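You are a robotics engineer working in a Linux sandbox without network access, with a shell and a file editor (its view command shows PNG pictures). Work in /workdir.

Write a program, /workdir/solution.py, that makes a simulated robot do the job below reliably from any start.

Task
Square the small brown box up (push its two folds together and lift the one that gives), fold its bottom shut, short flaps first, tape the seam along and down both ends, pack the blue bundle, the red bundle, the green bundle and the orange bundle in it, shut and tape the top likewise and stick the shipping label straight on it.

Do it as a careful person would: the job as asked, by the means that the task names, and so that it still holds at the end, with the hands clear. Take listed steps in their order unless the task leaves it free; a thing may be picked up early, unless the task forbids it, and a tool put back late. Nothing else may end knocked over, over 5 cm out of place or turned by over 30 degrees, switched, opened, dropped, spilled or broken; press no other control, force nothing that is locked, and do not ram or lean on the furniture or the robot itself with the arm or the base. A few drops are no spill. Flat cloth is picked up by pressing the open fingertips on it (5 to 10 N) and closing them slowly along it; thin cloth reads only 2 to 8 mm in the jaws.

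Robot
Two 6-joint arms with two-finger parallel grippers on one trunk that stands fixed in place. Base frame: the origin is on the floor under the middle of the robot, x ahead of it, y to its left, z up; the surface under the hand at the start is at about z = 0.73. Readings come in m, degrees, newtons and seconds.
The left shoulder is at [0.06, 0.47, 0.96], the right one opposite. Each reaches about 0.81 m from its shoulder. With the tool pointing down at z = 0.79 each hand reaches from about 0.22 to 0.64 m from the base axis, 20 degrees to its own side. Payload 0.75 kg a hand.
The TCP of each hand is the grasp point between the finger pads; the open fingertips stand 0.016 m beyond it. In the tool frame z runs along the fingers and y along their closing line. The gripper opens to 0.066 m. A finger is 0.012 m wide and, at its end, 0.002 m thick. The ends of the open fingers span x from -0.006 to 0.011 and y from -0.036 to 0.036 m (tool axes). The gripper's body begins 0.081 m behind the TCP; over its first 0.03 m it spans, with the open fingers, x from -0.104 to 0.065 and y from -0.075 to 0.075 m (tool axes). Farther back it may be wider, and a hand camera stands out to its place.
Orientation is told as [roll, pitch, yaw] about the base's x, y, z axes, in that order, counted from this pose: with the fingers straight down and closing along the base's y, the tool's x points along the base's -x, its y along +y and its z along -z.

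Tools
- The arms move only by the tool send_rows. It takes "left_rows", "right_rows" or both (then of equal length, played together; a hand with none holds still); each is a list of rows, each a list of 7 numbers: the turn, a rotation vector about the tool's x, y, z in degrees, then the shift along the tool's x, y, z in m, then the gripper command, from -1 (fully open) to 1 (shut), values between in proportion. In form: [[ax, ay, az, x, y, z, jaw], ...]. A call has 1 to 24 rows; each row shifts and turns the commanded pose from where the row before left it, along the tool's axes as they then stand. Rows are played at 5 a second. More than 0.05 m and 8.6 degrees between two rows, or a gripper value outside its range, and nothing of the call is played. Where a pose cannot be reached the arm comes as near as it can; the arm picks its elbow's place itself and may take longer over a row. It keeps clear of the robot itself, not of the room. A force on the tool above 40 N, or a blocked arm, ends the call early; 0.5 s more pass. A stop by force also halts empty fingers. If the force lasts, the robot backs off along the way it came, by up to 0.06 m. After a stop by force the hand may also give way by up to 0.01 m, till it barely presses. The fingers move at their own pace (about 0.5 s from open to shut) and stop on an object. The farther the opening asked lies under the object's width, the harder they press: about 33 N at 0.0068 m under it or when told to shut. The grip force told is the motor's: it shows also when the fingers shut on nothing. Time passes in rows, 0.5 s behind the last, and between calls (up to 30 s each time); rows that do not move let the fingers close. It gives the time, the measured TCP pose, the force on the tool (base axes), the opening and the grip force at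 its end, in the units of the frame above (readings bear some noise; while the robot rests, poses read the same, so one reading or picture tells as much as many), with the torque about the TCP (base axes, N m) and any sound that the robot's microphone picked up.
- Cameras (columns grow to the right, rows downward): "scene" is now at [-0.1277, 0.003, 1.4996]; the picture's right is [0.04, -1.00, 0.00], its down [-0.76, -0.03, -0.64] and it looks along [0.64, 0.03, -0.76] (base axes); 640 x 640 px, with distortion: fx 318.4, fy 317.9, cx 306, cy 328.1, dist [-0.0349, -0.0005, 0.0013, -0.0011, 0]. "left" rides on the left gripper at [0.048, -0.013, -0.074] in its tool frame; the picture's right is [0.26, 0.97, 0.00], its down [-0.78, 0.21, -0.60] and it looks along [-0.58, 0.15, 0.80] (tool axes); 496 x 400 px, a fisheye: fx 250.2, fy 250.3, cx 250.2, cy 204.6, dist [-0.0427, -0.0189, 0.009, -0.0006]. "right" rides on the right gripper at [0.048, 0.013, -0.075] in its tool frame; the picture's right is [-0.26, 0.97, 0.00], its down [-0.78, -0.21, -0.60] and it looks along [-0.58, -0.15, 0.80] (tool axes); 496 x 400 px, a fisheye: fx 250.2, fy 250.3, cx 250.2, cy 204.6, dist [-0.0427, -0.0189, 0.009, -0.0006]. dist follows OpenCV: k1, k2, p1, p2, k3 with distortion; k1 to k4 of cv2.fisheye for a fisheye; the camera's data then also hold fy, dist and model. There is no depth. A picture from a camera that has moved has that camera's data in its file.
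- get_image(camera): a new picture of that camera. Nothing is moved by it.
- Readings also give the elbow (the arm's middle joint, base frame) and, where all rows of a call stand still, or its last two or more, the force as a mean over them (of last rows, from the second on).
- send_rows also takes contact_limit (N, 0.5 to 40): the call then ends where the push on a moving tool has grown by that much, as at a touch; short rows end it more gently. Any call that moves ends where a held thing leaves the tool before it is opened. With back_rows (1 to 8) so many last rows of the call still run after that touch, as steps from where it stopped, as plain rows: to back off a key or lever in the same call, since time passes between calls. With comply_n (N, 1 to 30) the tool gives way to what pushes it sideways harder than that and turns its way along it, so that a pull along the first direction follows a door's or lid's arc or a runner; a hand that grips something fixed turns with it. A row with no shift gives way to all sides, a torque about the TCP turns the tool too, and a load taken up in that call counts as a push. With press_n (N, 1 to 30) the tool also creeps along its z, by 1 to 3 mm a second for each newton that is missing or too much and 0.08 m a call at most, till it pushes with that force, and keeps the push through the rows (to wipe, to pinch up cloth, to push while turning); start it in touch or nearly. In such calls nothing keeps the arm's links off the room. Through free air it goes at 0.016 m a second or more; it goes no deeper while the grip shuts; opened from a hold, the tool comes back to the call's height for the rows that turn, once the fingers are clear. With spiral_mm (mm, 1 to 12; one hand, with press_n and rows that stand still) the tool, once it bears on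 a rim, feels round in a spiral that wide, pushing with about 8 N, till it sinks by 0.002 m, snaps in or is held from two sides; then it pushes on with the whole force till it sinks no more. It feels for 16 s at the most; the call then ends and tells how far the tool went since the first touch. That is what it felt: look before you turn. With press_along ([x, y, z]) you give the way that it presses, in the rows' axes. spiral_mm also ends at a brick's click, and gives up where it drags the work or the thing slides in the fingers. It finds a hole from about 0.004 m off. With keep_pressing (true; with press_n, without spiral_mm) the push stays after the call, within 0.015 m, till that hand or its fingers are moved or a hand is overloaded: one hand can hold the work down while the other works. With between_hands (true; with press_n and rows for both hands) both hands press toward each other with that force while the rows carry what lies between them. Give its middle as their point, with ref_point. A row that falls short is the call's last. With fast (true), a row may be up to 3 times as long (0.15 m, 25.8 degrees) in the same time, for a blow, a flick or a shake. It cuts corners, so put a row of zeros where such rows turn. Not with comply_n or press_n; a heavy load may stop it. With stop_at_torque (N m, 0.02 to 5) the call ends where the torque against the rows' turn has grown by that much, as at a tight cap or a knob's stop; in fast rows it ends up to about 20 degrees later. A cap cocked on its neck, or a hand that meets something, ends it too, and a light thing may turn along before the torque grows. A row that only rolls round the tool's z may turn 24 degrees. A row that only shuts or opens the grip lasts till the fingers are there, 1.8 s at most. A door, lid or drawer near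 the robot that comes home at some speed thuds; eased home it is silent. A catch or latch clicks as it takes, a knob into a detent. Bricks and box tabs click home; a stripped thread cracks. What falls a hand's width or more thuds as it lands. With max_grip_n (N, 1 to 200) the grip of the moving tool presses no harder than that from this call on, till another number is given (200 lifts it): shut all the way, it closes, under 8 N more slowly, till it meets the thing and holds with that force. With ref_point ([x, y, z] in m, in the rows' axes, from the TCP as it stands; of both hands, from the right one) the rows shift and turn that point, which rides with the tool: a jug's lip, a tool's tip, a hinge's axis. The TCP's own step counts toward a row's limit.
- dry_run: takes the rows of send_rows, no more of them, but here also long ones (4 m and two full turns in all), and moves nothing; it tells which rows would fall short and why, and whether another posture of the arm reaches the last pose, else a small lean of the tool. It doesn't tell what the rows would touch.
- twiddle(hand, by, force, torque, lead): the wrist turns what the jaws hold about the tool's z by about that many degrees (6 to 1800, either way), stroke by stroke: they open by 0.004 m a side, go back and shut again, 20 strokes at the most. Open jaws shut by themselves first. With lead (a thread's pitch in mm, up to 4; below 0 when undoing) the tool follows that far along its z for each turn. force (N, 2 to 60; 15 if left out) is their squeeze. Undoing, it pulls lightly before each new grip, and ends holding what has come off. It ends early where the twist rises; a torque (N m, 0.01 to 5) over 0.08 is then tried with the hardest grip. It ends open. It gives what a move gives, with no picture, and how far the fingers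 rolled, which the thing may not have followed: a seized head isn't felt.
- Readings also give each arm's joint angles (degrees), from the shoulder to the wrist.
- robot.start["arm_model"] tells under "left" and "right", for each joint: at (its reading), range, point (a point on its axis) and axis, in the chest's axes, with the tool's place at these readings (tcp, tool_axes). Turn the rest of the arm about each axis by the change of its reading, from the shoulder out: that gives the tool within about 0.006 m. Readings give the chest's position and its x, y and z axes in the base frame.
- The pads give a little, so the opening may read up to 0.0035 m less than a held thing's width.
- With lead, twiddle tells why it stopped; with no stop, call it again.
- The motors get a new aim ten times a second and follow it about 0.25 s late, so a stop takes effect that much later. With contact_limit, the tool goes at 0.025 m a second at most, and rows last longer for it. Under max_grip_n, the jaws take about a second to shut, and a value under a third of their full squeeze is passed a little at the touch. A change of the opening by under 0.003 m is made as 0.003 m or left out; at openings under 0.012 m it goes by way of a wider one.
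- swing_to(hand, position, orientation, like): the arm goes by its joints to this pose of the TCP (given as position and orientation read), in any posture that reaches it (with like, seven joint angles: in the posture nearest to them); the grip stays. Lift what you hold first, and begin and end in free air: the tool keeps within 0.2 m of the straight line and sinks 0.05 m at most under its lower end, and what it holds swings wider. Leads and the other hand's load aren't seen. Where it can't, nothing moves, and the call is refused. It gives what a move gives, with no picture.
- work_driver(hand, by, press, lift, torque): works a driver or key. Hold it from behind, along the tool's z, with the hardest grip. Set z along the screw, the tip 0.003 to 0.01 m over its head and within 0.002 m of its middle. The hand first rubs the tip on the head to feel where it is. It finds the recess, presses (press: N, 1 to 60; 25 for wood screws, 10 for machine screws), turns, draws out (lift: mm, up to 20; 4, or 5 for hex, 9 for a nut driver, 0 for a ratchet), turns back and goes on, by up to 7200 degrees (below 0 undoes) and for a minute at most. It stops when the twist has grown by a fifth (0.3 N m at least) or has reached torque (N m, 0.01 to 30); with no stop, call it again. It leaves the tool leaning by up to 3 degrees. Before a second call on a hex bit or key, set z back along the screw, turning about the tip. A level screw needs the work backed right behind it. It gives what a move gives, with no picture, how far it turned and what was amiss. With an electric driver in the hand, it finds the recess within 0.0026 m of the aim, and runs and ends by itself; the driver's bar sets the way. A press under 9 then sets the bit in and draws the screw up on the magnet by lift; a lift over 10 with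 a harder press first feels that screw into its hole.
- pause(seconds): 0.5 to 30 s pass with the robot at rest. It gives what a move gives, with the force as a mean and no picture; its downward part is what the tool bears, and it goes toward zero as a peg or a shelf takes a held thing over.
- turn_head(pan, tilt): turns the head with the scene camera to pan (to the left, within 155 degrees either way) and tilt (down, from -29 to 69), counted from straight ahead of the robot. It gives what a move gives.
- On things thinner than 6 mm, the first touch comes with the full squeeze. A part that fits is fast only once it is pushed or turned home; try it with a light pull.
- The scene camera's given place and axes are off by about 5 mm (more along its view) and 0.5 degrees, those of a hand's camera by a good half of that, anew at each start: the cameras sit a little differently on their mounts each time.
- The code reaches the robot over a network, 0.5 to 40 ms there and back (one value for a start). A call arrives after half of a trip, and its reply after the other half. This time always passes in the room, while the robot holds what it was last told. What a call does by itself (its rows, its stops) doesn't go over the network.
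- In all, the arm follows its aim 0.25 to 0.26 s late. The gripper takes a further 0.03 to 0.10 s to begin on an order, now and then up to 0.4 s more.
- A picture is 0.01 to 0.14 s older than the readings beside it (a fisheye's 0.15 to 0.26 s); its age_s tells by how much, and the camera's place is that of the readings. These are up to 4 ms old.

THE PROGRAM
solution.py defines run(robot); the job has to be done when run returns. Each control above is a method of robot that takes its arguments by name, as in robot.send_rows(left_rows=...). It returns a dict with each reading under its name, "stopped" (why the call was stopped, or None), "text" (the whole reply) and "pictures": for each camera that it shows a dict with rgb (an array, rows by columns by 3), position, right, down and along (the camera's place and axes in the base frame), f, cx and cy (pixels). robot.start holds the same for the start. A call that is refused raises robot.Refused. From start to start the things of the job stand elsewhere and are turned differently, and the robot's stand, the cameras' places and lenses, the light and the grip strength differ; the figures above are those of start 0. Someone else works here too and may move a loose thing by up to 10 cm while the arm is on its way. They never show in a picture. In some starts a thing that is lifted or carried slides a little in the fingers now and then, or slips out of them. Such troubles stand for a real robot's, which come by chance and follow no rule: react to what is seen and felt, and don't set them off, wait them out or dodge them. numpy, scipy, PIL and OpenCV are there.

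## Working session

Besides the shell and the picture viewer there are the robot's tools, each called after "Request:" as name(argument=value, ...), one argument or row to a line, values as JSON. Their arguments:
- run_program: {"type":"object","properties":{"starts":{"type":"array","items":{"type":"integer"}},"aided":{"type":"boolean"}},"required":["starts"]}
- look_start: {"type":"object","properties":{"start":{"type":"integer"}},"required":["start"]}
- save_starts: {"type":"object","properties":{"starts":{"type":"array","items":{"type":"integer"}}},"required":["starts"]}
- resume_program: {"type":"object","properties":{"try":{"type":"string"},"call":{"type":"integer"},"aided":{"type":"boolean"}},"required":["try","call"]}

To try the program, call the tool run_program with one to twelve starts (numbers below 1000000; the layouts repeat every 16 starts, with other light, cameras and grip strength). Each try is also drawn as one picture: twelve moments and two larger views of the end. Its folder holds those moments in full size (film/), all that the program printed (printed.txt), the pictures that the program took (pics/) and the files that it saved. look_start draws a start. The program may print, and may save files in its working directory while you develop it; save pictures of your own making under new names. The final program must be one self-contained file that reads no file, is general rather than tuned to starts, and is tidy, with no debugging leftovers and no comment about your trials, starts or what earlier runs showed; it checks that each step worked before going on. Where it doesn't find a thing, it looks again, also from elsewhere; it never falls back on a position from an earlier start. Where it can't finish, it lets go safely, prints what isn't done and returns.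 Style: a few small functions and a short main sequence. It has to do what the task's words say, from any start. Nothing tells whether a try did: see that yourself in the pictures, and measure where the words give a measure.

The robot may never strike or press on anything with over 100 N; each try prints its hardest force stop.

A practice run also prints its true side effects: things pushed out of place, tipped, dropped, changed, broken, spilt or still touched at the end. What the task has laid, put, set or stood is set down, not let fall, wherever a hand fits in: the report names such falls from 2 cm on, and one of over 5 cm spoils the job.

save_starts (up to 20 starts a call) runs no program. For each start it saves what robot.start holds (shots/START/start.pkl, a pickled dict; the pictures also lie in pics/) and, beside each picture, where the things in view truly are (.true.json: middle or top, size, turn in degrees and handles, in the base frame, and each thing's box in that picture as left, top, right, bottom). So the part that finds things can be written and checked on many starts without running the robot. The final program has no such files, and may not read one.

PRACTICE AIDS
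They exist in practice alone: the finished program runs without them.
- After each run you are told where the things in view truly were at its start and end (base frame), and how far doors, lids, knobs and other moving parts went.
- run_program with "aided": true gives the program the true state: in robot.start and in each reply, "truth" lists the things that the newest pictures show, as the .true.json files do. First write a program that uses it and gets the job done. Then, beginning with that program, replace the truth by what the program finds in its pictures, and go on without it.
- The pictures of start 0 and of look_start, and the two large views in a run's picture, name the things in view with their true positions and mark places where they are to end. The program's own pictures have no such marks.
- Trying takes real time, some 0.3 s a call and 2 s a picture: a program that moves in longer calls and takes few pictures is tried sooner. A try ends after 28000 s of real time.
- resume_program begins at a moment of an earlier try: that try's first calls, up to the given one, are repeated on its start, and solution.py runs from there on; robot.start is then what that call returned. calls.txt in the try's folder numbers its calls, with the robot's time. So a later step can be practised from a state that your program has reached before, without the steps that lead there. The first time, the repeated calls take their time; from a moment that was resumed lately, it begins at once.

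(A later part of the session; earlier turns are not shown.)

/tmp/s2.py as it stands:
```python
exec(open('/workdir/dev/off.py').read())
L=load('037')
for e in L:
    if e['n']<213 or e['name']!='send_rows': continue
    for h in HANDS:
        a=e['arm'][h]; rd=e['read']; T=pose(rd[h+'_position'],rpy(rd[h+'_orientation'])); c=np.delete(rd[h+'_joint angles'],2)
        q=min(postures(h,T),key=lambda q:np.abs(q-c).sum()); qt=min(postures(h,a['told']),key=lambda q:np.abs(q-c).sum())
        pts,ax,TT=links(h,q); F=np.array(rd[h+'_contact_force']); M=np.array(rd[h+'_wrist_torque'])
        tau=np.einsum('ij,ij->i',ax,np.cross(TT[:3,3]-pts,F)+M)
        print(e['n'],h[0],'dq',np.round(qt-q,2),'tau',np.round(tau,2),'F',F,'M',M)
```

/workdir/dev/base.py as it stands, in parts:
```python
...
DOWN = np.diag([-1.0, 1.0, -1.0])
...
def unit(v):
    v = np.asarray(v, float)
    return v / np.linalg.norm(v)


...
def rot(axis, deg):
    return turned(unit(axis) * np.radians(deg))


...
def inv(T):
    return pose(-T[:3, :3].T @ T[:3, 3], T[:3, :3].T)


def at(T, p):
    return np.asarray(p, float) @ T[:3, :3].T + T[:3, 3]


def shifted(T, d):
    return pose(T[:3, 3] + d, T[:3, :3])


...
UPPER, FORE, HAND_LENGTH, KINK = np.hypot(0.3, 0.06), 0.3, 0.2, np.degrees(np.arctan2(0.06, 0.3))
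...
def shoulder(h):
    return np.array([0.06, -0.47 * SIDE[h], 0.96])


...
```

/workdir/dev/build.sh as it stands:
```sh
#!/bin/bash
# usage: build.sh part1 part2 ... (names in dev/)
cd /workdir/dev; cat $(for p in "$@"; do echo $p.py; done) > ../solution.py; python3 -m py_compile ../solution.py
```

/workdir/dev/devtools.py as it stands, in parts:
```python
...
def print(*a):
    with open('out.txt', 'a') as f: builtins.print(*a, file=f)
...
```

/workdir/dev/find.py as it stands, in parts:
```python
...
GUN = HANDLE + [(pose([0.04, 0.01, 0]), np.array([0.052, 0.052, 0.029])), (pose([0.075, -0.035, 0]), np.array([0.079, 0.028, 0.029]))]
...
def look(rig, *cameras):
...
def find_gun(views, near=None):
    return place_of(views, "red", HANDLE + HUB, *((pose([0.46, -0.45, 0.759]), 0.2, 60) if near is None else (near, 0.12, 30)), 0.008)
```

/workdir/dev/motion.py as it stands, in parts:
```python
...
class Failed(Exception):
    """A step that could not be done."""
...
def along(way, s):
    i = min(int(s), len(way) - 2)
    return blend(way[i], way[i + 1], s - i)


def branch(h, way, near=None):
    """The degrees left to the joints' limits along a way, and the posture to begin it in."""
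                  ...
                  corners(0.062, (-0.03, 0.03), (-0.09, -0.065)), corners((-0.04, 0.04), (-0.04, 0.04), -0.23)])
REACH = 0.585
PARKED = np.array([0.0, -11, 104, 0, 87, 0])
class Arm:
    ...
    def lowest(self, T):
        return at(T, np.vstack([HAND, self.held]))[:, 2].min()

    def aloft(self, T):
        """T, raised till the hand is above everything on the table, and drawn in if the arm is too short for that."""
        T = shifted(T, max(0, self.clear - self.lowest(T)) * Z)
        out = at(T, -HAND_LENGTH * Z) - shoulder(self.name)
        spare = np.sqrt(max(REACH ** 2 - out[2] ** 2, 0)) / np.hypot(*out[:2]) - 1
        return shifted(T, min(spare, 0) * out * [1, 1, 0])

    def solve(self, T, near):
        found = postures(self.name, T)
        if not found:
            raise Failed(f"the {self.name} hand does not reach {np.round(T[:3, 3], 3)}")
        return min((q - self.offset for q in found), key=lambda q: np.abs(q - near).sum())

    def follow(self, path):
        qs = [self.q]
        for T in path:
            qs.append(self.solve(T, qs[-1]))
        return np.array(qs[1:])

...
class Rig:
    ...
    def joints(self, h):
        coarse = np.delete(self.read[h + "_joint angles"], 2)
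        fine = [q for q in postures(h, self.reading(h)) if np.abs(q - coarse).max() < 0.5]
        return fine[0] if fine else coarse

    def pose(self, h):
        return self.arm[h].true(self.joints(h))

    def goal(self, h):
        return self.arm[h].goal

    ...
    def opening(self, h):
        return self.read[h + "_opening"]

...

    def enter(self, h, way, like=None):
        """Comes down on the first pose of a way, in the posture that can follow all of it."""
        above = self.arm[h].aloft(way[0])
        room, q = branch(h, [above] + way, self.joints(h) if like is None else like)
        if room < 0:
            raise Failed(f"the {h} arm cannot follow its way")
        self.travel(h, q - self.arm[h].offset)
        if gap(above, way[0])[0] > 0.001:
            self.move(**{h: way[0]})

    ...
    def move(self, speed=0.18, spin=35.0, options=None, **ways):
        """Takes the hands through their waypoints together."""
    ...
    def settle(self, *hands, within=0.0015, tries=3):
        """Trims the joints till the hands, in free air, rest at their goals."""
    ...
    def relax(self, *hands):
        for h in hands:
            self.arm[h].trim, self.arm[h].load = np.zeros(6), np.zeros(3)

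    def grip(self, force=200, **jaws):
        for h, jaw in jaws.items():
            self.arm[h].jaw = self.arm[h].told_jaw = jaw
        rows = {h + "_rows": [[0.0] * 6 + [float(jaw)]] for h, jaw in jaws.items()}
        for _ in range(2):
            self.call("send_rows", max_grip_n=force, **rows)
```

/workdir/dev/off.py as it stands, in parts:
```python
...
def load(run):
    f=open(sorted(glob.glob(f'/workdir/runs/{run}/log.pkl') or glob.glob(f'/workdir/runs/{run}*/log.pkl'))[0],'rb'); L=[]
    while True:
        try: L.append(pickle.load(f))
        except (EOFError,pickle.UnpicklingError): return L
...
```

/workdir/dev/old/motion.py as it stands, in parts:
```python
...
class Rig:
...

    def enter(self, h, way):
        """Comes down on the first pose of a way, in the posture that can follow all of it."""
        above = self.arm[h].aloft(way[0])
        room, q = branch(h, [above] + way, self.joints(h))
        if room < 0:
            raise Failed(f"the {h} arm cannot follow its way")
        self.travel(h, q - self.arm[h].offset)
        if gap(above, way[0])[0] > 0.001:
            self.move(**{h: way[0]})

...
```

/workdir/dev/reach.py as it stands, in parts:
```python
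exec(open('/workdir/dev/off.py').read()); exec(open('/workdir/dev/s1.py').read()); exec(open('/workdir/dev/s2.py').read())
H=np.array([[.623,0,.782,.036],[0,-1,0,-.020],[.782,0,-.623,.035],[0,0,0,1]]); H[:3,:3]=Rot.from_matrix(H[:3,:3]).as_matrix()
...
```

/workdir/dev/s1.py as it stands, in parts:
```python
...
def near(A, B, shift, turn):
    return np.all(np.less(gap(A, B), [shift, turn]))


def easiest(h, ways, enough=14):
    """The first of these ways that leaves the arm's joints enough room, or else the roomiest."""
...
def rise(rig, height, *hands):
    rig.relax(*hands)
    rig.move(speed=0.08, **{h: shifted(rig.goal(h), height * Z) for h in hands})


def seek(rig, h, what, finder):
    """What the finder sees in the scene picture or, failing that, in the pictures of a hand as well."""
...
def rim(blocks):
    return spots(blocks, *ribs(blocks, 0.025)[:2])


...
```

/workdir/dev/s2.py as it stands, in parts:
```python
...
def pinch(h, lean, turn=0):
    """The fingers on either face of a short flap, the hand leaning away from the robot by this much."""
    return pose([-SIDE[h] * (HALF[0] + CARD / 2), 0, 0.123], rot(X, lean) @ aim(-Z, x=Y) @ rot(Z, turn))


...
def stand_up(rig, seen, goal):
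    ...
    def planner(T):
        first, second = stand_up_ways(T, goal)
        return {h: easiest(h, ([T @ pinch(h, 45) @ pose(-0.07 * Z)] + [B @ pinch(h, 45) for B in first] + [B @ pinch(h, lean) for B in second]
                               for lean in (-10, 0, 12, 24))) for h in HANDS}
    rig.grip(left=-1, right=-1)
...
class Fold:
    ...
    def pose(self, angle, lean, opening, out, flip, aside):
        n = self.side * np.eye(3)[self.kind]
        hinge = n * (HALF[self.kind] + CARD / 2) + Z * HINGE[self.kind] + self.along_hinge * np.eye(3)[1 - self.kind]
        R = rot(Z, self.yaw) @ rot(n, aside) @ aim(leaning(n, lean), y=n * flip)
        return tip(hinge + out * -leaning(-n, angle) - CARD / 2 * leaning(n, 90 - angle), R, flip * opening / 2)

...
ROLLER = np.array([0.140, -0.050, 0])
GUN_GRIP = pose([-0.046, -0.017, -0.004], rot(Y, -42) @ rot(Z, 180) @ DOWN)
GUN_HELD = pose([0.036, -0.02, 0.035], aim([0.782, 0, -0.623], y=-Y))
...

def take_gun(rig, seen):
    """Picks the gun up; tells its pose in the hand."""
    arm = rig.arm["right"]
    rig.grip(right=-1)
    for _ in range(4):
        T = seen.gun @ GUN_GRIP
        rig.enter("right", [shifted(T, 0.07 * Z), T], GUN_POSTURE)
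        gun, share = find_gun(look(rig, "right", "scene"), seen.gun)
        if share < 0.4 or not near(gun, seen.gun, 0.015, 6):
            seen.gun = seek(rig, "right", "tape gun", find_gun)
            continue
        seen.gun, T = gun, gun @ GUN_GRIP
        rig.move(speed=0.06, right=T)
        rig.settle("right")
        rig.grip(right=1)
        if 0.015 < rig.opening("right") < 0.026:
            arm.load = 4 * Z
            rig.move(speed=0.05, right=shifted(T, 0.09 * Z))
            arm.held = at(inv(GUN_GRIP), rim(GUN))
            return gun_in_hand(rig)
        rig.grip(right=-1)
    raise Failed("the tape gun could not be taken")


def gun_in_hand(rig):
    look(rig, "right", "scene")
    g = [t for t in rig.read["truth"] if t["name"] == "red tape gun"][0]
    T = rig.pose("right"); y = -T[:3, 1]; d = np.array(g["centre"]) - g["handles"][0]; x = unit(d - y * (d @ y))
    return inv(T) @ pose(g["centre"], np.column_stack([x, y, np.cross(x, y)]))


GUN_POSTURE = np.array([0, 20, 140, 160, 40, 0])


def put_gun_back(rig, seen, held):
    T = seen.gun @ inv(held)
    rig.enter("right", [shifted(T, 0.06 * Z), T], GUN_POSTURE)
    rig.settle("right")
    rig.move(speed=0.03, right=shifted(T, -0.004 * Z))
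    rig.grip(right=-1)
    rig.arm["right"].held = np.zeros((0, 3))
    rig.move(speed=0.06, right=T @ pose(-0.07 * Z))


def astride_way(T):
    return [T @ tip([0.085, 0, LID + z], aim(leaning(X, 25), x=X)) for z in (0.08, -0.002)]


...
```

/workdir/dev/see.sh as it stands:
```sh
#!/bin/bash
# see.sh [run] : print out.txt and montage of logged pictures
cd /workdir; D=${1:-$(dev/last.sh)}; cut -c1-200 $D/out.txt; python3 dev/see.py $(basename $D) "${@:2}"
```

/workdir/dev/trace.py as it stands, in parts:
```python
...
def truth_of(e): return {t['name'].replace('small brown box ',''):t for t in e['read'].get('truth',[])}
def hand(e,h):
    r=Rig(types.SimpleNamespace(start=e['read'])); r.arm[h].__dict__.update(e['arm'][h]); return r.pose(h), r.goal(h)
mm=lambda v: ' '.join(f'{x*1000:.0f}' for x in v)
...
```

```bash
cd /workdir; for s in 15 3 10 11; do echo "== $s"; cut -c1-700 runs/071_start$s/out.txt; done; python3 dev/trace.py 071_start10 -s -t bg | cut -c1-220
```

```text
== 15
                           ~~~~~~~~~~~~~~~~~~^^^^^^  File "solution.py", line 211, in follow    qs.append(self.solve(T, qs[-1]))              ~~~~~~~~~~^^^^^^^^^^^  File "solution.py", line 205, in solve    raise Failed(f"the {self.name} hand does not reach {np.round(T[:3, 3], 3)}")<run_path>.Failed: the left hand does not reach [ 0.288 -0.016  1.041]
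== 3
    held = take_gun(rig, seen)  File "solution.py", line 1302, in take_gun    rig.enter("right", [shifted(T, 0.07 * Z), T], GUN_POSTURE)    ~~~~~~~~~^^^^^^^^^^^^^^^^^^^^^^^^^^^^^^^^^^^^^^^^^^^^^^^^^  File "solution.py", line 310, in enter    raise Failed(f"the {h} arm cannot follow its way")<run_path>.Failed: the right arm cannot follow its way
== 10
   REFUSED 319 swing_to it found no way there; nothing moved
   SOUND 362 tape_seam/roll/move heard: snap
   STOP 372 tape_seam/put_gun_back/enter stopped in row 11 (right hand): the held thing left the tool; the commanded pose
   SOUND 372 tape_seam/put_gun_back/enter heard: thud
   STOP 373 tape_seam/put_gun_back/move stopped in row 12 (right hand): the force on the tool passed its limit at 40 N (
    held = take_gun(rig, seen)  File "solution.py", line 1305, in take_gun    seen.gun = seek(rig, "right", "tape gun", find_gun)               ~~~~^^^^^^^^^^^^^^^^^^^^^^^^^^^^^^^^^^^^  File "solution.py", line 797, in seek    raise Failed(f"the {what} was not found")<run_path>.Failed: the tape gun was not found
== 11
                           ~~~~~~~~~~~~~~~~~~^^^^^^  File "solution.py", line 211, in follow    qs.append(self.solve(T, qs[-1]))              ~~~~~~~~~~^^^^^^^^^^^  File "solution.py", line 205, in solve    raise Failed(f"the {self.name} hand does not reach {np.round(T[:3, 3], 3)}")<run_path>.Failed: the left hand does not reach [ 0.288 -0.016  1.041]
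== 071_start10 818 calls 943.9 s
5 take_bearings box[459 -266 746] az-89 th2  bl[375 277 780]y-120 re[466 210 780]y-91 gr[533 315 780]y-88 or[688 216 780]y59 re[572 -584 759]y-4
59 take_bearings/survey_bundles box[456 -102 737] az91 th2  bl[375 277 780]y-120 re[466 210 780]y-91 gr[533 315 780]y-88 or[688 216 780]y59 re[572 -584 759]y-4
126 square_up/make_room box[410 -83 737] az90 th2  bl[353 293 780]y-120 re[456 279 780]y-91 gr[533 315 780]y-88 or[688 216 780]y59 re[572 -584 759]y-4
143 square_up/hook_folds box[410 -83 737] az90 th2  L[2 1 1] R[1 -2 -0] bl[353 293 780]y-120 re[456 279 780]y-91 gr[533 315 780]y-88 or[688 216 780]y59
156 square_up/lift_fold box[409 -151 821] az89 th81  L[1 -1 1] R[-1 0 -2] bl[353 293 780]y-120 re[456 279 780]y-91 gr[533 315 780]y-88 or[688 216 780]y59
162 square_up box[409 -85 792] az90 th135  bl[353 293 780]y-120 re[456 279 780]y-91 gr[533 315 780]y-88 or[688 216 780]y59
187 square_up/locate box[409 -150 816] az91 th92  bl[353 293 780]y-120 re[456 279 780]y-91 gr[533 315 780]y-88 or[688 216 780]y59 re[572 -584 759]y-4
200 stand_up/reach_for_box box[409 -150 816] az91 th92  bl[353 293 780]y-120 re[456 279 780]y-91 gr[533 315 780]y-88 or[688 216 780]y59
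207 stand_up/carry box[422 -52 892] az91 tilt45 roll-1 th88  L[2 -1 2] R[2 -0 2] bl[353 293 780]y-120 re[456 279 780]y-91 gr[533 315 780]y-88 or[688 216 780]y59
222 stand_up/carry box[402 -89 876] az142 roll-1 th90 l1 r-1 L[0 -1 0] R[1 -2 4] bl[353 293 780]y-120 re[456 279 780]y-91 gr[533 315 780]y-88 or[688 216 780]y59
230 stand_up/locate box[402 -89 874] az142 th90 r-1 bl[353 293 780]y-120 re[456 279 780]y-91 gr[533 315 780]y-88 or[688 216 780]y59 re[572 -584 759]y-4
244 shut_bottom/begin_folds box[402 -89 874] az142 th90 r-1 bl[353 293 780]y-120 re[456 279 780]y-91 gr[533 315 780]y-88 or[688 216 780]y59
256 shut_bottom/push_flaps box[409 -96 874] az140 th91 b6 l149 r151 L[4 -2 22] R[9 -6 14] bl[353 293 780]y-120 re[456 279 780]y-91 gr[533 315 780]y-88 or[688 216 780]y59
257 shut_bottom box[409 -97 874] az140 th92 b6 l149 r151 bl[353 293 780]y-120 re[456 279 780]y-91 gr[533 315 780]y-88 or[688 216 780]y59
265 shut_bottom/locate box[408 -97 874] az140 th91 l91 r92 bl[353 293 780]y-120 re[456 279 780]y-91 gr[533 315 780]y-88 or[688 216 780]y59 re[572 -584 759]y-4
278 shut_bottom/begin_folds box[408 -97 874] az140 th91 b1 l91 r92 bl[353 293 780]y-120 re[456 279 780]y-91 gr[533 315 780]y-88 or[688 216 780]y59
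290 shut_bottom/push_flaps box[409 -94 874] az141 th91 b90 f90 l91 r92 L[-3 -3 8] R[2 2 7] bl[353 293 780]y-120 re[456 279 780]y-91 gr[533 315 780]y-88 or[688 216 780]y59
298 shut_bottom/let_flaps_set box[410 -95 874] az141 th91 b53 f53 l91 r92 bl[353 293 780]y-120 re[456 279 780]y-91 gr[533 315 780]y-88 or[688 216 780]y59 re[572 -584 759]y-4
315 tape_seam/take_gun box[410 -95 873] az141 th91  bl[353 293 780]y-120 re[456 279 780]y-91 gr[533 315 780]y-88 or[688 216 780]y59 re[574 -588 842]y-5t9
330 tape_seam/reach_for_box box[410 -96 874] az141 th91 b53 f53 l91 r92 bl[353 293 780]y-120 re[456 279 780]y-91 gr[533 315 780]y-88 or[688 216 780]y59 re[557 -214 1153]y-38t90
333 tape_seam/gun_in_hand box[409 -96 874] az141 th91 b53 f53 l91 r92 bl[353 293 780]y-120 re[456 279 780]y-91 gr[533 315 780]y-88 or[688 216 780]y59 re[557 -214 1153]y-38t90
345 tape_seam/roll box[409 -96 874] az141 th90 b90 f90 l92 r92 R[-3 -0 0] bl[353 293 780]y-120 re[456 279 780]y-91 gr[533 315 780]y-88 or[688 216 780]y59 re[456 -135 1080]y141t90
362 tape_seam/roll box[409 -96 874] az141 th90 b90 f90 l92 r92 R[-1 -1 -3] bl[353 293 780]y-120 re[456 279 780]y-91 gr[533 315 780]y-88 or[688 216 780]y59 re[262 26 1116]y-40t90
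369 tape_seam/gun_in_hand box[415 -93 874] az143 th90 b90 f90 l92 r92 bl[353 293 780]y-120 re[456 279 780]y-91 gr[533 315 780]y-88 or[688 216 780]y59 re[386 -76 1181]y-36t90
376 tape_seam/put_gun_back box[415 -93 874] az144 th90  R[-0 1 -1] bl[353 293 780]y-120 re[456 279 780]y-91 gr[533 315 780]y-88 or[688 216 780]y59 re[517 -661 759]y175t180
381 tape_seam/locate box[415 -93 874] az143 th90 b90 f90 l92 r92 bl[353 293 780]y-120 re[456 279 780]y-91 gr[533 315 780]y-88 or[688 216 780]y59 re[517 -661 759]y175t180
405 turn_over/squeeze_along box[401 -11 874] az89 th90 b90 f90 l92 r92 L[0 1 1] R[2 -0 1] bl[353 293 780]y-120 re[456 279 780]y-91 gr[533 315 780]y-88 or[688 216 780]y59
409 turn_over/locate box[401 -11 874] az89 th90 l92 r92 bl[353 293 780]y-120 re[456 279 780]y-91 gr[533 315 780]y-88 or[688 216 780]y59 re[517 -661 759]y175t180
435 turn_over/squeeze_along box[453 -8 816] az89 th90  L[2 1 2] R[2 -2 1] bl[353 293 780]y-120 re[456 279 780]y-91 gr[533 315 780]y-88 or[688 216 780]y59
463 turn_over/locate box[453 -8 816] az89 th90  bl[353 293 780]y-120 re[456 279 780]y-91 gr[533 315 780]y-88 or[688 216 780]y59 re[517 -661 759]y175t180
505 turn_over/stand_up box[363 29 792] az90 th90  bl[353 293 780]y-120 re[456 279 780]y-91 gr[533 315 780]y-88 or[688 216 780]y59 re[517 -661 759]y175t180
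516 pack/take_bundle box[362 29 792] az90 th90 b1 f1 L[0 1 -0] bl[352 294 780]y-120t1 re[456 279 780]y-91 gr[533 315 780]y-88 or[688 216 780]y59
525 pack/reach_for_box box[362 29 792] az90 th90 b1 f1 bl[358 49 1001]y129t1 re[456 279 780]y-91 gr[533 315 780]y-88 or[688 216 780]y59
537 pack/release box[362 29 792] az90 th90 f1 L[0 -1 1] bl[353 -46 787]y179 re[456 279 780]y-91 gr[533 315 780]y-88 or[688 216 780]y59
545 pack/locate box[363 29 792] az90 th90  bl[353 -46 787]y179 re[456 279 780]y-91 gr[533 315 780]y-88 or[688 216 780]y59 re[517 -661 759]y175t180
557 pack/take_bundle box[362 29 792] az90 th90 f1 L[2 2 -1] bl[353 -46 787]y179 re[457 279 780]y-91t1 gr[533 315 780]y-88 or[688 216 780]y59 re[517 -661 759]y175t180
566 pack/reach_for_box box[362 29 792] az90 th90 f1 bl[353 -46 787]y179 re[361 43 1004]y129t1 gr[533 315 780]y-88 or[688 216 780]y59
578 pack/release box[362 29 792] az90 th90 b-1 f1 L[-1 -1 0] bl[354 -60 787]y179 re[359 -22 787]y179 gr[533 315 780]y-88 or[688 216 780]y59
586 pack/locate box[363 29 792] az90 th90  bl[354 -60 787]y179 re[359 -22 787]y179 gr[533 315 780]y-88 or[688 216 780]y59 re[517 -661 759]y175t180
600 pack/take_bundle box[363 29 792] az90 th90 b-1 f1 L[3 2 2] bl[354 -60 787]y179 re[359 -22 787]y179 gr[534 315 780]y-88t1 or[688 216 780]y59 re[517 -661 759]y175t180
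608 pack/reach_for_box box[362 29 792] az90 th90 b-1 f1 bl[354 -60 787]y179 re[359 -22 787]y179 gr[360 43 995]y130t1 or[688 216 780]y59
619 pack/release box[362 29 792] az90 th90 b-2 f1 L[1 1 -0] bl[354 -60 787]y179 re[359 -22 787]y179 gr[361 107 787]y-179 or[688 216 780]y59
627 pack/locate box[363 29 792] az90 th90  bl[354 -60 787]y179 re[359 -22 787]y179 gr[361 107 787]y-179 or[688 216 780]y59 re[517 -661 759]y175t180
673 pack/take_bundle box[363 29 792] az90 th90 f1 L[3 2 5] bl[354 -60 787]y179 re[359 -22 787]y179 gr[361 107 787]y-179 or[697 212 781]y59t2 re[517 -661 759]y175t180
682 pack/reach_for_box box[362 29 792] az90 th90 b-2 f1 bl[354 -60 787]y179 re[359 -22 787]y179 gr[361 107 787]y-179 or[368 49 993]y-50t13
693 pack/release box[362 29 792] az90 th90 b-1 f1 L[-1 -1 0] bl[354 -60 787]y179 re[359 -22 787]y179 gr[361 107 787]y-179 or[361 48 786]y0t11
701 pack/locate box[363 29 792] az90 th90  bl[354 -60 787]y179 re[359 -22 787]y179 gr[361 107 787]y-179 or[361 48 786]y0t11 re[517 -661 759]y175t180
712 shift_open_box/reach_for_box box[362 29 792] az90 th90 b-1 f1 bl[354 -60 787]y179 re[359 -22 787]y179 gr[361 107 787]y-179 or[361 48 786]y0t11
719 shift_open_box/carry box[413 -69 792] az141 th90 b-1 f1 l1 r-1 L[-2 0 -1] R[-1 0 4] bl[478 -131 787]y-130 re[452 -104 787]y-129 gr[351 -22 787]y-128 or[397 -58 786]y52t11
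728 shift_open_box/locate box[413 -69 792] az142 th90 b-1 r-1 bl[478 -131 787]y-130 re[452 -104 787]y-129 gr[351 -22 787]y-128 or[397 -58 786]y52t11 re[517 -661 759]y175t180
739 shut_top/begin_folds box[413 -69 792] az141 th90 b-1 f1 l1 r-1 bl[478 -131 787]y-130 re[452 -104 787]y-129 gr[351 -22 787]y-128 or[397 -58 786]y52t11
749 shut_top/push_flaps box[413 -69 792] az141 th90 b-1 f1 l101 r92 L[-0 0 -2] R[1 -0 2] bl[478 -131 787]y-130 re[452 -104 787]y-129 gr[351 -22 787]y-128 or[397 -58 786]y52t11
754 shut_top/span box[413 -69 792] az141 th90 b-1 f1 l101 r86 R[-9 7 -3] bl[478 -131 787]y-130 re[452 -104 787]y-129 gr[351 -22 787]y-128 or[397 -58 786]y52t10
766 shut_top/push_flaps box[413 -69 792] az142 th90 b-1 f63 l100 r88 L[-1 0 -2] bl[478 -131 787]y-129 re[451 -104 787]y-129 gr[351 -23 787]y-128 or[397 -59 786]y52t10
782 shut_top/push_flaps box[414 -69 792] az142 th90 b90 f90 l90 r90 L[-4 -4 6] R[2 2 5] bl[480 -130 787]y-129 re[453 -103 787]y-128 gr[351 -23 787]y-127 or[398 -59 786]y52t11
790 shut_top/let_flaps_set box[414 -69 792] az142 th90 b52 r88 bl[480 -130 787]y-129 re[453 -103 787]y-128 gr[351 -23 787]y-127 or[398 -59 786]y52t11 re[517 -661 759]y175t180
818 tape_seam/take_gun box[414 -69 792] az142 th90 b52 r88 bl[480 -130 787]y-129 re[453 -103 787]y-128 gr[351 -23 787]y-127 or[398 -59 786]y52t11 re[517 -661 759]y175t180/workdir/dev/trace.py:14: UserWarning: Optimal rotation is not uniquely or poorly defined for the given sets of vectors.
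  A,Q=np.array(A),np.array(Q); R=Rot.align_vectors(Q-Q.mean(0),A-A.mean(0))[0].as_matrix()
```

View /workdir/runs/071_start10/film.png

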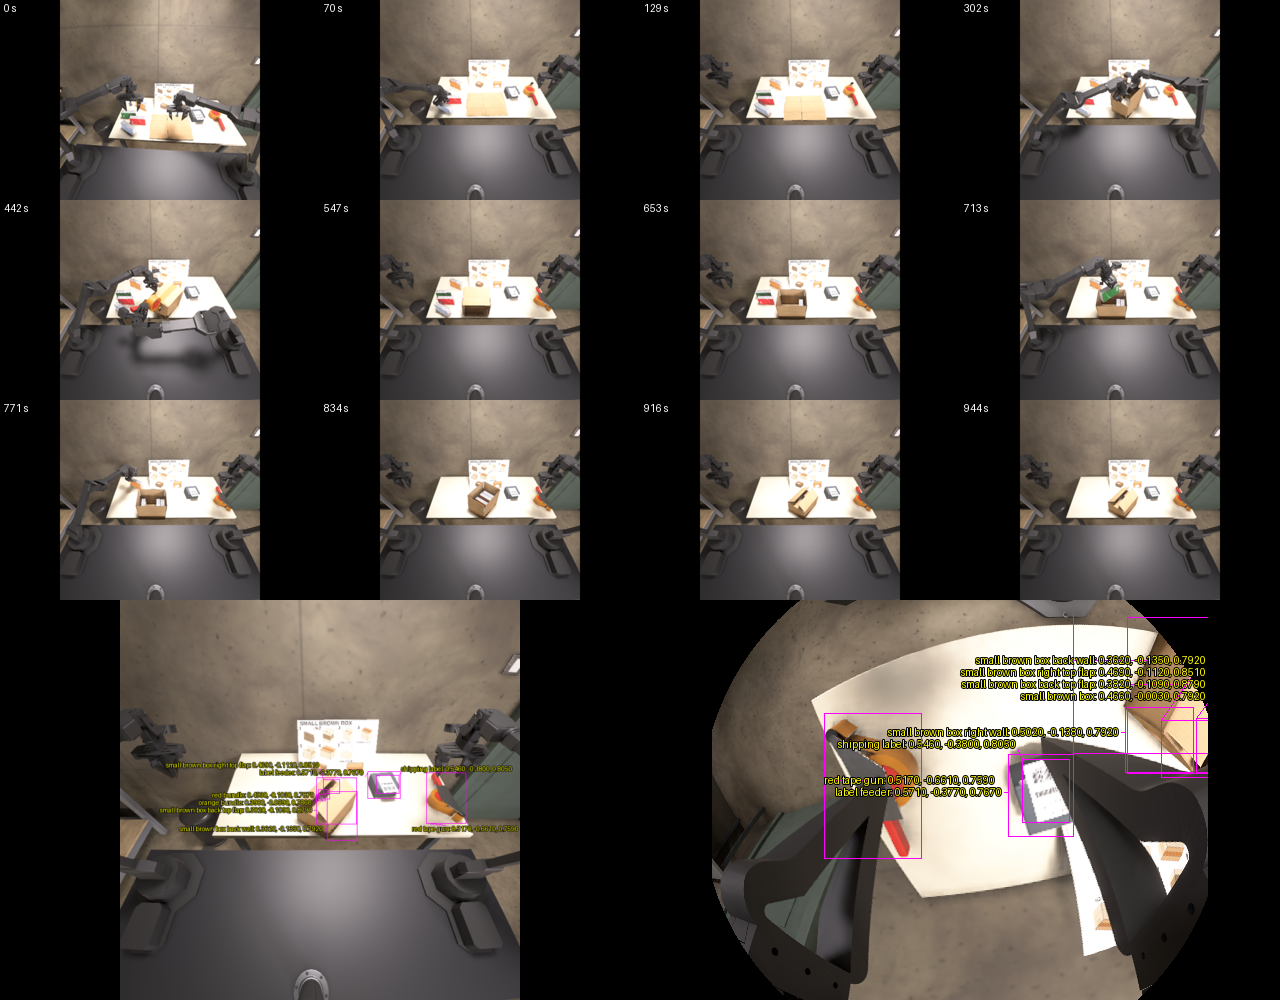

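```bash
cd /workdir; cat > /tmp/g.py <<'E'
exec(open('/workdir/dev/trace.py').read().split("if __name__")[0])
L=load(sys.argv[1]); lo,hi=int(sys.argv[2]),int(sys.argv[3])
for e in L:
    if not lo<=e['n']<=hi: continue
    t=truth_of(e); P,G=hand(e,'right'); g=t.get('red tape gun'); s=''
    if g:
        d=np.array(g['centre'])-g['handles'][0]; c=at(inv(P),g['centre']); x=unit(d@P[:3,:3])
        s=f"gun[{mm(g['centre'])}] t{g['tilt']} inhand[{mm(c)}] dir{np.round(x,2)} ang{np.degrees(np.arctan2(x[2],x[0])):.1f}"
    print(e['n'],round(e['read']['time_s']),'/'.join(e['stack'][1:4]),e['name'],f"P[{mm(P[:3,3])}] z{np.round(P[:3,2],2)} o{e['read']['right_opening']*1000:.1f} g{e['read']['right_grasp_force']}",s)
E
python3 /tmp/g.py 071_start10 309 378 | cut -c1-230 | awk 'NR<=16 || NR>50 || NR%6==0'; python3 - <<'E'
exec(open('/workdir/dev/off.py').read())
L=load('071_start15'); e=L[-1]; print(e['stack'],e['n']); print(e['arm']['left']['q'],e['arm']['left']['offset'])
L=load('071_start10'); 
for e in L:
    if e['n'] in (371,372): print(e['read']['text'][:900])
E
```

```text
309 371 take_gun/settle/_played send_rows P[519 -596 753] z[ 0.66 -0.04 -0.75] o65.8 g0.1 gun[572 -584 759] t0 inhand[43 -16 30] dir[ 0.73 -0.18  0.65] ang41.8
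310 373 take_gun/grip send_rows P[517 -596 752] z[ 0.66 -0.04 -0.75] o21.8 g28.9 gun[572 -585 759] t0 inhand[45 -15 30] dir[ 0.74 -0.19  0.65] ang41.4
311 373 take_gun/grip send_rows P[517 -596 752] z[ 0.66 -0.04 -0.75] o21.8 g29.1 gun[572 -585 759] t0 inhand[45 -15 30] dir[ 0.74 -0.19  0.65] ang41.4
312 376 take_gun/move/_played send_rows P[518 -597 841] z[ 0.66 -0.05 -0.75] o21.6 g29.1 gun[574 -588 840] t10 inhand[41 -14 37] dir[ 0.62 -0.17  0.77] ang51.0
313 377 take_gun/gun_in_hand/look pause P[519 -598 842] z[ 0.66 -0.05 -0.75] o21.6 g29.3 gun[574 -588 842] t9 inhand[41 -14 36] dir[ 0.62 -0.17  0.76] ang50.7
314 377 take_gun/gun_in_hand/look get_image P[519 -598 842] z[ 0.66 -0.05 -0.75] o21.6 g29.3 gun[574 -588 842] t9 inhand[41 -14 36] dir[ 0.62 -0.17  0.76] ang50.7
315 377 take_gun/gun_in_hand/look get_image P[519 -598 842] z[ 0.66 -0.05 -0.75] o21.6 g29.3 gun[574 -588 842] t9 inhand[41 -14 36] dir[ 0.62 -0.17  0.76] ang50.7
316 378 grip send_rows P[519 -598 842] z[ 0.66 -0.05 -0.75] o21.6 g29.1 gun[575 -588 842] t9 inhand[41 -14 37] dir[ 0.62 -0.17  0.76] ang50.7
317 379 grip send_rows P[519 -598 843] z[ 0.66 -0.05 -0.75] o21.6 g29.0 gun[575 -588 842] t9 inhand[41 -14 37] dir[ 0.62 -0.17  0.76] ang50.7
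318 381 reach_for_box/enter/travel send_rows P[520 -598 1028] z[ 0.65 -0.05 -0.76] o21.6 g29.4 gun[575 -587 1026] t10 inhand[40 -15 37] dir[ 0.62 -0.17  0.76] ang51.0
319 382 reach_for_box/enter/travel swing_to P[518 -425 1118] z[ 0.75  0.19 -0.63] o21.6 g29.2 gun[566 -395 1124] t4 inhand[40 -15 38] dir[ 0.62 -0.18  0.76] ang50.8
320 387 reach_for_box/enter/travel send_rows P[548 -235 1196] z[ 0.58  0.35 -0.74] o21.6 g28.8 gun[544 -241 1139] t91 inhand[39 -20 37] dir[ 0.62 -0.18  0.77] ang51.1
321 389 reach_for_box/enter/travel send_rows P[531 -181 1211] z[ 0.54  0.36 -0.76] o21.6 g29.4 gun[552 -209 1163] t89 inhand[41 -21 38] dir[ 0.62 -0.18  0.76] ang51.0
322 390 reach_for_box/enter/move send_rows P[533 -179 1192] z[ 0.54  0.36 -0.77] o21.6 g29.2 gun[553 -208 1143] t89 inhand[42 -20 38] dir[ 0.63 -0.17  0.76] ang50.4
323 391 reach_for_box/enter/travel swing_to P[533 -180 1192] z[ 0.54  0.36 -0.76] o21.6 g29.0 gun[553 -208 1144] t89 inhand[41 -21 38] dir[ 0.62 -0.18  0.77] ang51.1
324 393 reach_for_box/enter/travel swing_to P[532 -180 1192] z[ 0.54  0.36 -0.76] o21.6 g29.1 gun[553 -208 1144] t89 inhand[41 -20 38] dir[ 0.62 -0.18  0.77] ang51.1
326 394 reach_for_box/settle/_played send_rows P[530 -182 1200] z[ 0.55  0.37 -0.75] o21.6 g29.0 gun[551 -210 1152] t90 inhand[42 -20 37] dir[ 0.62 -0.17  0.76] ang50.6
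332 398 gun_in_hand/look get_image P[535 -186 1202] z[ 0.56  0.36 -0.74] o21.6 g29.3 gun[557 -214 1153] t90 inhand[42 -21 38] dir[ 0.62 -0.18  0.76] ang50.6
338 406 settle/_played/play send_rows P[575 -221 1075] z[ 0.3   0.58 -0.76] o21.6 g29.6 gun[578 -234 1018] t91 inhand[41 -20 37] dir[ 0.62 -0.17  0.77] ang51.1
344 415 roll/move/_played send_rows P[533 -188 1138] z[ 0.31  0.56 -0.77] o21.6 g28.7 gun[537 -201 1080] t90 inhand[41 -20 38] dir[ 0.62 -0.19  0.76] ang50.9
350 432 roll/move/_played send_rows P[238 52 1100] z[ 0.81  0.14 -0.56] o22.7 g28.9 gun[279 11 1077] t90 inhand[40 -24 40] dir[ 0.62 -0.27  0.74] ang49.8
356 441 roll/move/_played send_rows P[197 94 985] z[ 0.94  0.01 -0.34] o22.4 g28.8 gun[241 50 973] t90 inhand[41 -16 45] dir[ 0.63 -0.11  0.77] ang50.5
359 445 roll/move/_played send_rows P[238 62 1046] z[ 0.8   0.13 -0.58] o22.4 g28.4 gun[274 23 1012] t90 inhand[42 -17 44] dir[ 0.63 -0.11  0.77] ang50.4
360 445 roll/move/_played send_rows P[213 71 1049] z[ 0.78  0.17 -0.61] o22.4 g28.8 gun[249 35 1013] t90 inhand[42 -17 44] dir[ 0.63 -0.11  0.77] ang50.6
361 446 roll/move/_played send_rows P[197 84 1059] z[ 0.78  0.18 -0.61] o22.4 g29.1 gun[234 48 1023] t90 inhand[41 -17 44] dir[ 0.63 -0.1   0.77] ang50.6
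362 450 roll/move/_played send_rows P[234 55 1164] z[ 0.64  0.29 -0.71] o22.4 g28.5 gun[262 26 1116] t90 inhand[41 -17 43] dir[ 0.63 -0.09  0.77] ang50.7
363 451 rise/move/_played send_rows P[234 55 1165] z[ 0.64  0.29 -0.71] o22.4 g28.8 gun[263 26 1118] t90 inhand[41 -18 43] dir[ 0.63 -0.11  0.77] ang51.0
364 452 park/travel/move send_rows P[234 55 1165] z[ 0.64  0.29 -0.71] o22.4 g29.3 gun[263 26 1118] t90 inhand[41 -18 43] dir[ 0.63 -0.1   0.77] ang50.9
365 454 park/travel/swing swing_to P[235 55 1166] z[ 0.64  0.29 -0.71] o22.4 g28.8 gun[263 26 1119] t90 inhand[41 -18 43] dir[ 0.62 -0.1   0.78] ang51.4
366 456 move/_played/play send_rows P[370 -55 1234] z[ 0.5   0.4  -0.77] o22.4 g28.9 gun[387 -77 1180] t90 inhand[41 -18 41] dir[ 0.62 -0.11  0.77] ang51.2
367 457 gun_in_hand/look pause P[369 -54 1236] z[ 0.5   0.41 -0.76] o22.4 g29.2 gun[386 -76 1181] t90 inhand[42 -18 41] dir[ 0.63 -0.11  0.77] ang51.0
368 457 gun_in_hand/look get_image P[369 -54 1236] z[ 0.5   0.41 -0.76] o22.4 g29.2 gun[386 -76 1181] t90 inhand[42 -18 41] dir[ 0.63 -0.11  0.77] ang51.0
369 457 gun_in_hand/look get_image P[369 -54 1236] z[ 0.5   0.41 -0.76] o22.4 g29.2 gun[386 -76 1181] t90 inhand[42 -18 41] dir[ 0.63 -0.11  0.77] ang51.0
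370 459 put_gun_back/enter/travel swing_to P[544 -282 1132] z[ 0.57  0.34 -0.74] o21.8 g29.1 gun[535 -244 1089] t65 inhand[39 -17 40] dir[ 0.62 -0.15  0.77] ang51.3
371 461 put_gun_back/enter/travel swing_to P[506 -597 1034] z[ 0.76 -0.04 -0.65] o21.8 g29.4 gun[564 -586 1041] t1 inhand[42 -14 39] dir[ 0.63 -0.15  0.76] ang50.7
372 464 put_gun_back/enter/move send_rows P[507 -598 818] z[ 0.77 -0.05 -0.63] o0.0 g22.5 gun[498 -663 757] t174 inhand[-50 66 35] dir[ 0.1  -0.99 -0.04] ang-20.4
373 467 put_gun_back/move/_played send_rows P[534 -604 794] z[ 0.85 -0.07 -0.53] o0.0 g23.0 gun[519 -670 763] t174 inhand[-33 66 9] dir[ 0.01 -1.    0.07] ang83.0
374 468 put_gun_back/grip send_rows P[535 -601 797] z[ 0.85 -0.06 -0.52] o65.8 g0.1 gun[514 -683 757] t176 inhand[-44 82 8] dir[ 0.18 -0.98  0.11] ang30.3
375 469 put_gun_back/grip send_rows P[535 -601 797] z[ 0.85 -0.06 -0.52] o65.8 g0.0 gun[514 -683 757] t176 inhand[-44 82 8] dir[ 0.18 -0.98  0.1 ] ang30.1
376 471 put_gun_back/move/_played send_rows P[454 -592 796] z[ 0.77 -0.05 -0.63] o65.8 g0.1 gun[517 -661 759] t180 inhand[14 65 75] dir[-0.62 -0.21 -0.76] ang-129.3
377 472 locate/park/travel swing_to P[453 -592 796] z[ 0.77 -0.05 -0.64] o65.8 g0.1 gun[517 -661 759] t180 inhand[15 65 76] dir[-0.62 -0.22 -0.75] ang-129.5
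378 474 locate/park/travel send_rows P[454 -596 1042] z[ 0.77 -0.06 -0.63] o65.8 g0.1 gun[517 -661 759] t180 inhand[-176 61 232] dir[-0.62 -0.2  -0.76] ang-129.4
['stand_up', 'grip'] 246
[ 64.5495  40.6867  40.405    0.0575  96.9531 121.1444] [ 0.2688 -0.1287  0.0065 -0.0575  2.0775 -1.3262]
time_s: 460.8
left_position: [0.3605, 0.4707, 1.0503]
left_orientation: [-0.1, 0.0, 0.2]
left_contact_force: [4.8, -0.8, 1.2]
left_wrist_torque: [-0.03, -0.06, 0.08]
left_opening: 0.0076
left_grasp_force: 0.1
left_joint angles: [-0.2, -11.0, 0.0, 104.0, 0.1, 87.1, -0.1]
left_elbow: [0.0611, 0.4699, 1.2661]
right_position: [0.5038, -0.603, 1.0365]
right_orientation: [-0.8, 50.4, 174.7]
right_contact_force: [8.4, -3.6, -2.3]
right_wrist_torque: [-0.06, 0.46, 0.15]
right_opening: 0.0218
right_grasp_force: 29.4
right_joint angles: [-22.7, -5.2, 0.0, 114.7, 34.3, 25.5, 137.0]
right_elbow: [0.0898, -0.482, 1.264]
chest position: [0.0003, -0.0, 0.9601]
chest axes: [[1.0, 0.0, -0.0001], [0.0, 1.0, 0.0001], [0.0001, -0.0001, 1.0]]
head pan, tilt: [-0.1, 52.1]
time_s: 464.1
left_position: [0.3603, 0.471, 1.0503]
left_orientation: [0.0, 0.1, 0.2]
left_contact_force: [2.3, 0.0, -0.7]
left_wrist_torque: [0.02, 0.01, 0.01]
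left_opening: 0.0076
left_grasp_force: 0.0
left_joint angles: [-0.2, -11.0, 0.0, 104.0, 0.0, 87.1, -0.1]
left_elbow: [0.0611, 0.4699, 1.2661]
right_position: [0.5005, -0.6064, 0.8172]
right_orientation: [-0.2, 50.2, 173.9]
right_contact_force: [0.9, -0.9, -0.5]
right_wrist_torque: [0.03, -0.1, 0.0]
right_opening: 0.0
right_grasp_force: 22.5
right_joint angles: [-22.7, 23.5, 0.0, 129.1, 148.1, 24.9, 18.5]
right_elbow: [0.2211, -0.537, 1.211]
right joints allow a turn about the tool's z of: [150.0, -190.0]
chest position: [0.0002, 0.0001, 0.9601]
chest axes: [[1.0, 0.0, 0.0], [0.0, 1.0, 0.0], [0.0, 0.0, 1.0]]
head pan, tilt: [-0.1, 52.1]
heard: thud
stopped in row 11 (right hand): the held thing left the tool; the commanded pose i
```

```bash
cd /workdir; python3 - <<'E'
import pickle
d=pickle.load(open('shots/0/start.pkl','rb'))
print([ (j['range']) for j in d['arm_model']['right']['joints']] if 'joints' in d['arm_model']['right'] else d['arm_model']['right'])
E
cat > /tmp/r5.py <<'E'
__name__='x'
exec(open('/workdir/dev/reach.py').read())
def gun_way(gun,yaw,pitch=0):
    T=gun@pose([-0.046,-0.017,-0.004],rot(Z,yaw)@rot(Y,-45)@rot(Z,180)@DOWN)
    return [pose(T[:3,3]+h*Z,rot(gun[:3,1],-p)@T[:3,:3]) for h,p in ((.21,pitch),(.07,pitch/5),(0,0))]
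for x in (.45,.52,.60):
  for y in (-.39,-.47,-.58):
    for yaw in (-20,0,20):
        g=pose([x,y,.759],rot(Z,yaw)); o=[]
        for pitch in (0,40):
            w=gun_way(g,0,pitch); r,q=branch('right',w,np.array([0,20,140,160,40,0])); a=Arm('right'); a.q=q
            qs=a.follow([along(w,s) for s in np.linspace(0,2,30)]) if q is not None else np.zeros((1,6))
            o.append(f"{r:.0f} {np.round(qs[0]).astype(int)[3:]}->{np.round(qs[-1]).astype(int)}")
        print(x,y,yaw,' | '.join(o))
E
python3 /tmp/r5.py
```

```text
{'at': [55.54, 33.04, 0.0, 54.65, 0.13, 93.72, 55.09], 'range': [[-175.0, 175.0], [-104.0, 70.0], [0.0, 0.0], [2.0, 178.0], [-175.0, 175.0], [-105.0, 126.0], [-175.0, 175.0]], 'point': [[0.06, -0.47, -0.0481], [0.06, -0.47, 0.0], [0.06, -0.47, 0.0], [0.1808, -0.294, 0.219], [0.2939, -0.1292, 0.2271], [0.3504, -0.0468, 0.2312], [0.3488, -0.0488, 0.1265]], 'axis': [[0.0, 0.0, 1.0], [-0.8245, 0.5658, 0.0], [0.0, 0.0, 0.0], [-0.8245, 0.5658, 0.0], [0.5654, 0.8238, 0.0404], [-0.8246, 0.5658, 0.0022], [-0.0156, -0.0189, -0.9997]], 'slides': [False, False, False, False, False, False, False], 'tcp': [0.3474, -0.0506, 0.0315], 'tool_axes': [[-0.9999, -0.007, 0.015], [-0.0072, 0.9998, -0.0188], [-0.0148, -0.0189, -0.9997]]}
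0.45 -0.39 -20 34 [-57  42 -90]->[  32   29  142 -120   40  -11] | 28 [-112   75  -23]->[  32   29  142 -120   40  -11]
0.45 -0.39 0 13 [ -40   19 -129]->[  17   28  148 -162   42   -1] | 13 [-154   66   -9]->[  17   28  148 -162   42   -1]
0.45 -0.39 20 17 [ 44  21 124]->[  0  28 147 158  41   2] | 17 [150  66  11]->[  0  28 147 158  41   2]
0.45 -0.47 -20 28 [ -53   29 -106]->[  13   28  148 -145   42   -3] | 19 [-133   70  -16]->[  13   28  148 -145   42   -3]
0.45 -0.47 0 -0 [ 14  14 163]->[ -5  28 150 175  43   0] | -0 [173  65   3]->[ -5  28 150 175  43   0]
0.45 -0.47 20 32 [55 34 99]->[-20  29 144 135  40   7] | 24 [125  71  19]->[-20  29 144 135  40   7]
0.45 -0.58 -20 -30 [ -10   14 -168]->[ -17   28  147 -176   41    0] | -1 [-175   64   -2]->[ -17   28  147 -176   41    0]
0.45 -0.58 0 32 [ 53  28 106]->[-32  29 143 143  38   7] | 24 [135  68  17]->[-32  29 143 143  38   7]
0.45 -0.58 20 39 [56 48 84]->[-41  31 133 102  39  22] | 39 [103  77  29]->[-41  31 133 102  39  22]
0.52 -0.39 -20 18 [125 -37  84]->[ 25  32 129  63 -34 157] | 38 [-120   68  -26]->[  25   32  129 -117   34  -23]
0.52 -0.39 0 13 [ -34   17 -138]->[  13   31  135 -162   31   -6] | 13 [-161   60   -8]->[  13   31  135 -162   31   -6]
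0.52 -0.39 20 24 [ 44  20 124]->[  0  31 133 151  30  11] | 24 [151  61  13]->[  0  31 133 151  30  11]
0.52 -0.47 -20 35 [ -52   27 -109]->[  10   31  134 -140   33  -14] | 32 [-138   64  -18]->[  10   31  134 -140   33  -14]
0.52 -0.47 0 -48 [ 11  13 167]->[ -4  30 136 175  32   2] | -0 [175  60   2]->[ -4  30 136 175  32   2]
0.52 -0.47 20 38 [ 53  31 104]->[-15  32 130 129  32  19] | 37 [131  65  21]->[-15  32 130 129  32  19]
0.52 -0.58 -20 6 [ -22   14 -154]->[ -13   31  134 -169   30   -4] | 6 [-169   59   -5]->[ -13   31  134 -169   30   -4]
0.52 -0.58 0 32 [ 48  24 116]->[-25  32 130 143  30  15] | 30 [145  61  16]->[-25  32 130 143  30  15]
0.52 -0.58 20 35 [54 44 92]->[-33  35 120  99  35  35] | 35 [111  70  32]->[-33  35 120  99  35  35]
0.6 -0.39 -20 32 [130 -36  74]->[ 20  38 112  74 -28 138] | 32 [-125   61  -30]->[  20   38  112 -106   28  -42]
0.6 -0.39 0 17 [ -24   18 -150]->[  10   36  118 -158   20  -13] | 10 [-165   53   -8]->[  10   36  118 -158   20  -13]
0.6 -0.39 20 33 [ 38  23 130]->[  0  37 115 137  21  27] | 25 [150  54  16]->[  0  37 115 137  21  27]
0.6 -0.47 -20 25 [134 -27  63]->[  8  37 117  53 -24 150] | 33 [-140   57  -21]->[   8   37  117 -127   24  -30]
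0.6 -0.47 0 1 [  7  16 171]->[ -3  36 119 174  20   3] | -1 [176  52   2]->[ -3  36 119 174  20   3]
0.6 -0.47 20 32 [ 47  31 113]->[-12  38 113 115  25  38] | 32 [134  58  25]->[-12  38 113 115  25  38]
0.6 -0.58 -20 18 [ -23   18 -151]->[ -10   37  116 -157   19  -14] | 10 [-165   52   -8]->[ -10   37  116 -157   19  -14]
0.6 -0.58 0 32 [ 37  23 131]->[-20  38 114 136  20  28] | 24 [151  53  17]->[-20  38 114 136  20  28]
0.6 -0.58 20 28 [ 49  43 102]->[-27  42 103  89  31  54] | 28 [116  63  37]->[-27  42 103  89  31  54]
```

```bash
cd /workdir; python3 - <<'E'
s=open('dev/motion.py').read()
old=s[s.index("    def aloft(self, T):"):s.index("    def solve(self")]
new='''    def drawn_in(self, T):
        """T, shifted toward the shoulder if the arm is too short for it."""
        out = at(T, -HAND_LENGTH * Z) - shoulder(self.name)
        spare = np.sqrt(max(REACH ** 2 - out[2] ** 2, 0)) / np.hypot(*out[:2]) - 1
        return shifted(T, min(spare, 0) * out * [1, 1, 0])

    def aloft(self, T):
        """T, raised till the hand is above everything on the table."""
        return self.drawn_in(shifted(T, max(0, self.clear - self.lowest(T)) * Z))

'''
s=s.replace(old,new).replace("REACH = 0.585","REACH = 0.595")
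s=s.replace("def enter(self, h, way, like=None):","def enter(self, h, way):").replace("self.joints(h) if like is None else like)","self.joints(h))")
open('dev/motion.py','w').write(s)
s=open('dev/s1.py').read()
s=s.replace("rig.move(speed=0.08, **{h: shifted(rig.goal(h), height * Z) for h in hands})","rig.move(speed=0.08, **{h: rig.arm[h].drawn_in(shifted(rig.goal(h), height * Z)) for h in hands})")
open('dev/s1.py','w').write(s)
s=open('dev/s2.py').read()
s=s.replace("""[B @ pinch(h, lean) for B in second]
""","""[B @ pinch(h, lean) for B in second + [shifted(goal, 0.03 * Z)]]
""")
s=s.replace("GUN_GRIP = pose([-0.046, -0.017, -0.004], rot(Y, -42) @ rot(Z, 180) @ DOWN)","GUN_GRIP = pose([-0.046, -0.017, -0.004], rot(Y, -45) @ rot(Z, 180) @ DOWN)")
old=s[s.index("def take_gun"):s.index("def gun_in_hand")]
new='''def gun_way(gun, grip):
    """The right hand's way down to the lying gun; it comes in nearly level, to keep the wrist bent."""
    def way(turn):
        T = gun @ pose(grip[:3, 3], rot(Z, turn) @ grip[:3, :3])
        return [pose(T[:3, 3] + height * Z, rot(gun[:3, 1], -pitch) @ T[:3, :3]) for height, pitch in ((0.21, 30), (0.08, 0), (0, 0))]
    return easiest("right", map(way, (0, 3, -3, 6, -6)), 4)


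def take_gun(rig, seen):
    """Picks the gun up; tells its pose in the hand."""
    arm = rig.arm["right"]
    rig.grip(right=-1)
    for _ in range(4):
        way = gun_way(seen.gun, GUN_GRIP)
        rig.enter("right", way)
        rig.move(right=way[1])
        gun, share = find_gun(look(rig, "right", "scene"), seen.gun)
        if share < 0.4 or not near(gun, seen.gun, 0.015, 6):
            seen.gun = seek(rig, "right", "tape gun", find_gun)
            continue
        T, seen.gun = shifted(way[2], at(gun, GUN_GRIP[:3, 3]) - way[2][:3, 3]), gun
        rig.move(speed=0.06, right=T)
        rig.settle("right")
        rig.grip(right=1)
        if 0.015 < rig.opening("right") < 0.026:
            arm.load = 4 * Z
            rig.move(speed=0.05, right=shifted(T, 0.09 * Z))
            arm.held = at(GUN_HELD, rim(GUN))
            return gun_in_hand(rig)
        rig.grip(right=-1)
    raise Failed("the tape gun could not be taken")


'''
s=s.replace(old,new)
old=s[s.index("GUN_POSTURE = "):s.index("def astride_way")]
new='''def put_gun_back(rig, seen, held):
    way = gun_way(seen.gun, inv(held))
    rig.enter("right", way)
    rig.move(speed=0.1, right=way[1])
    rig.settle("right")
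    rig.move(speed=0.04, right=shifted(way[2], -0.002 * Z))
    rig.relax("right")
    rig.grip(right=-1)
    rig.arm["right"].held = np.zeros((0, 3))
    rig.move(speed=0.06, right=way[1])


'''
s=s.replace(old,new)
open('dev/s2.py','w').write(s)
E
dev/build.sh base motion vision find s1 s2 devtools t3; dev/see.sh runs/071_start10 -n '[305,306,314,315,332,333,368,369]' -s .8 -c 4 -z 2 -p .48,-.3,1.0 | tail -1
```

```text
    held = take_gun(rig, seen)  File "solution.py", line 1305, in take_gun    seen.gun = seek(rig, "right", "tape gun", find_gun)               ~~~~^^^^^^^^^^^^^^^^^^^^^^^^^^^^^^^^^^^^  File "solution
```

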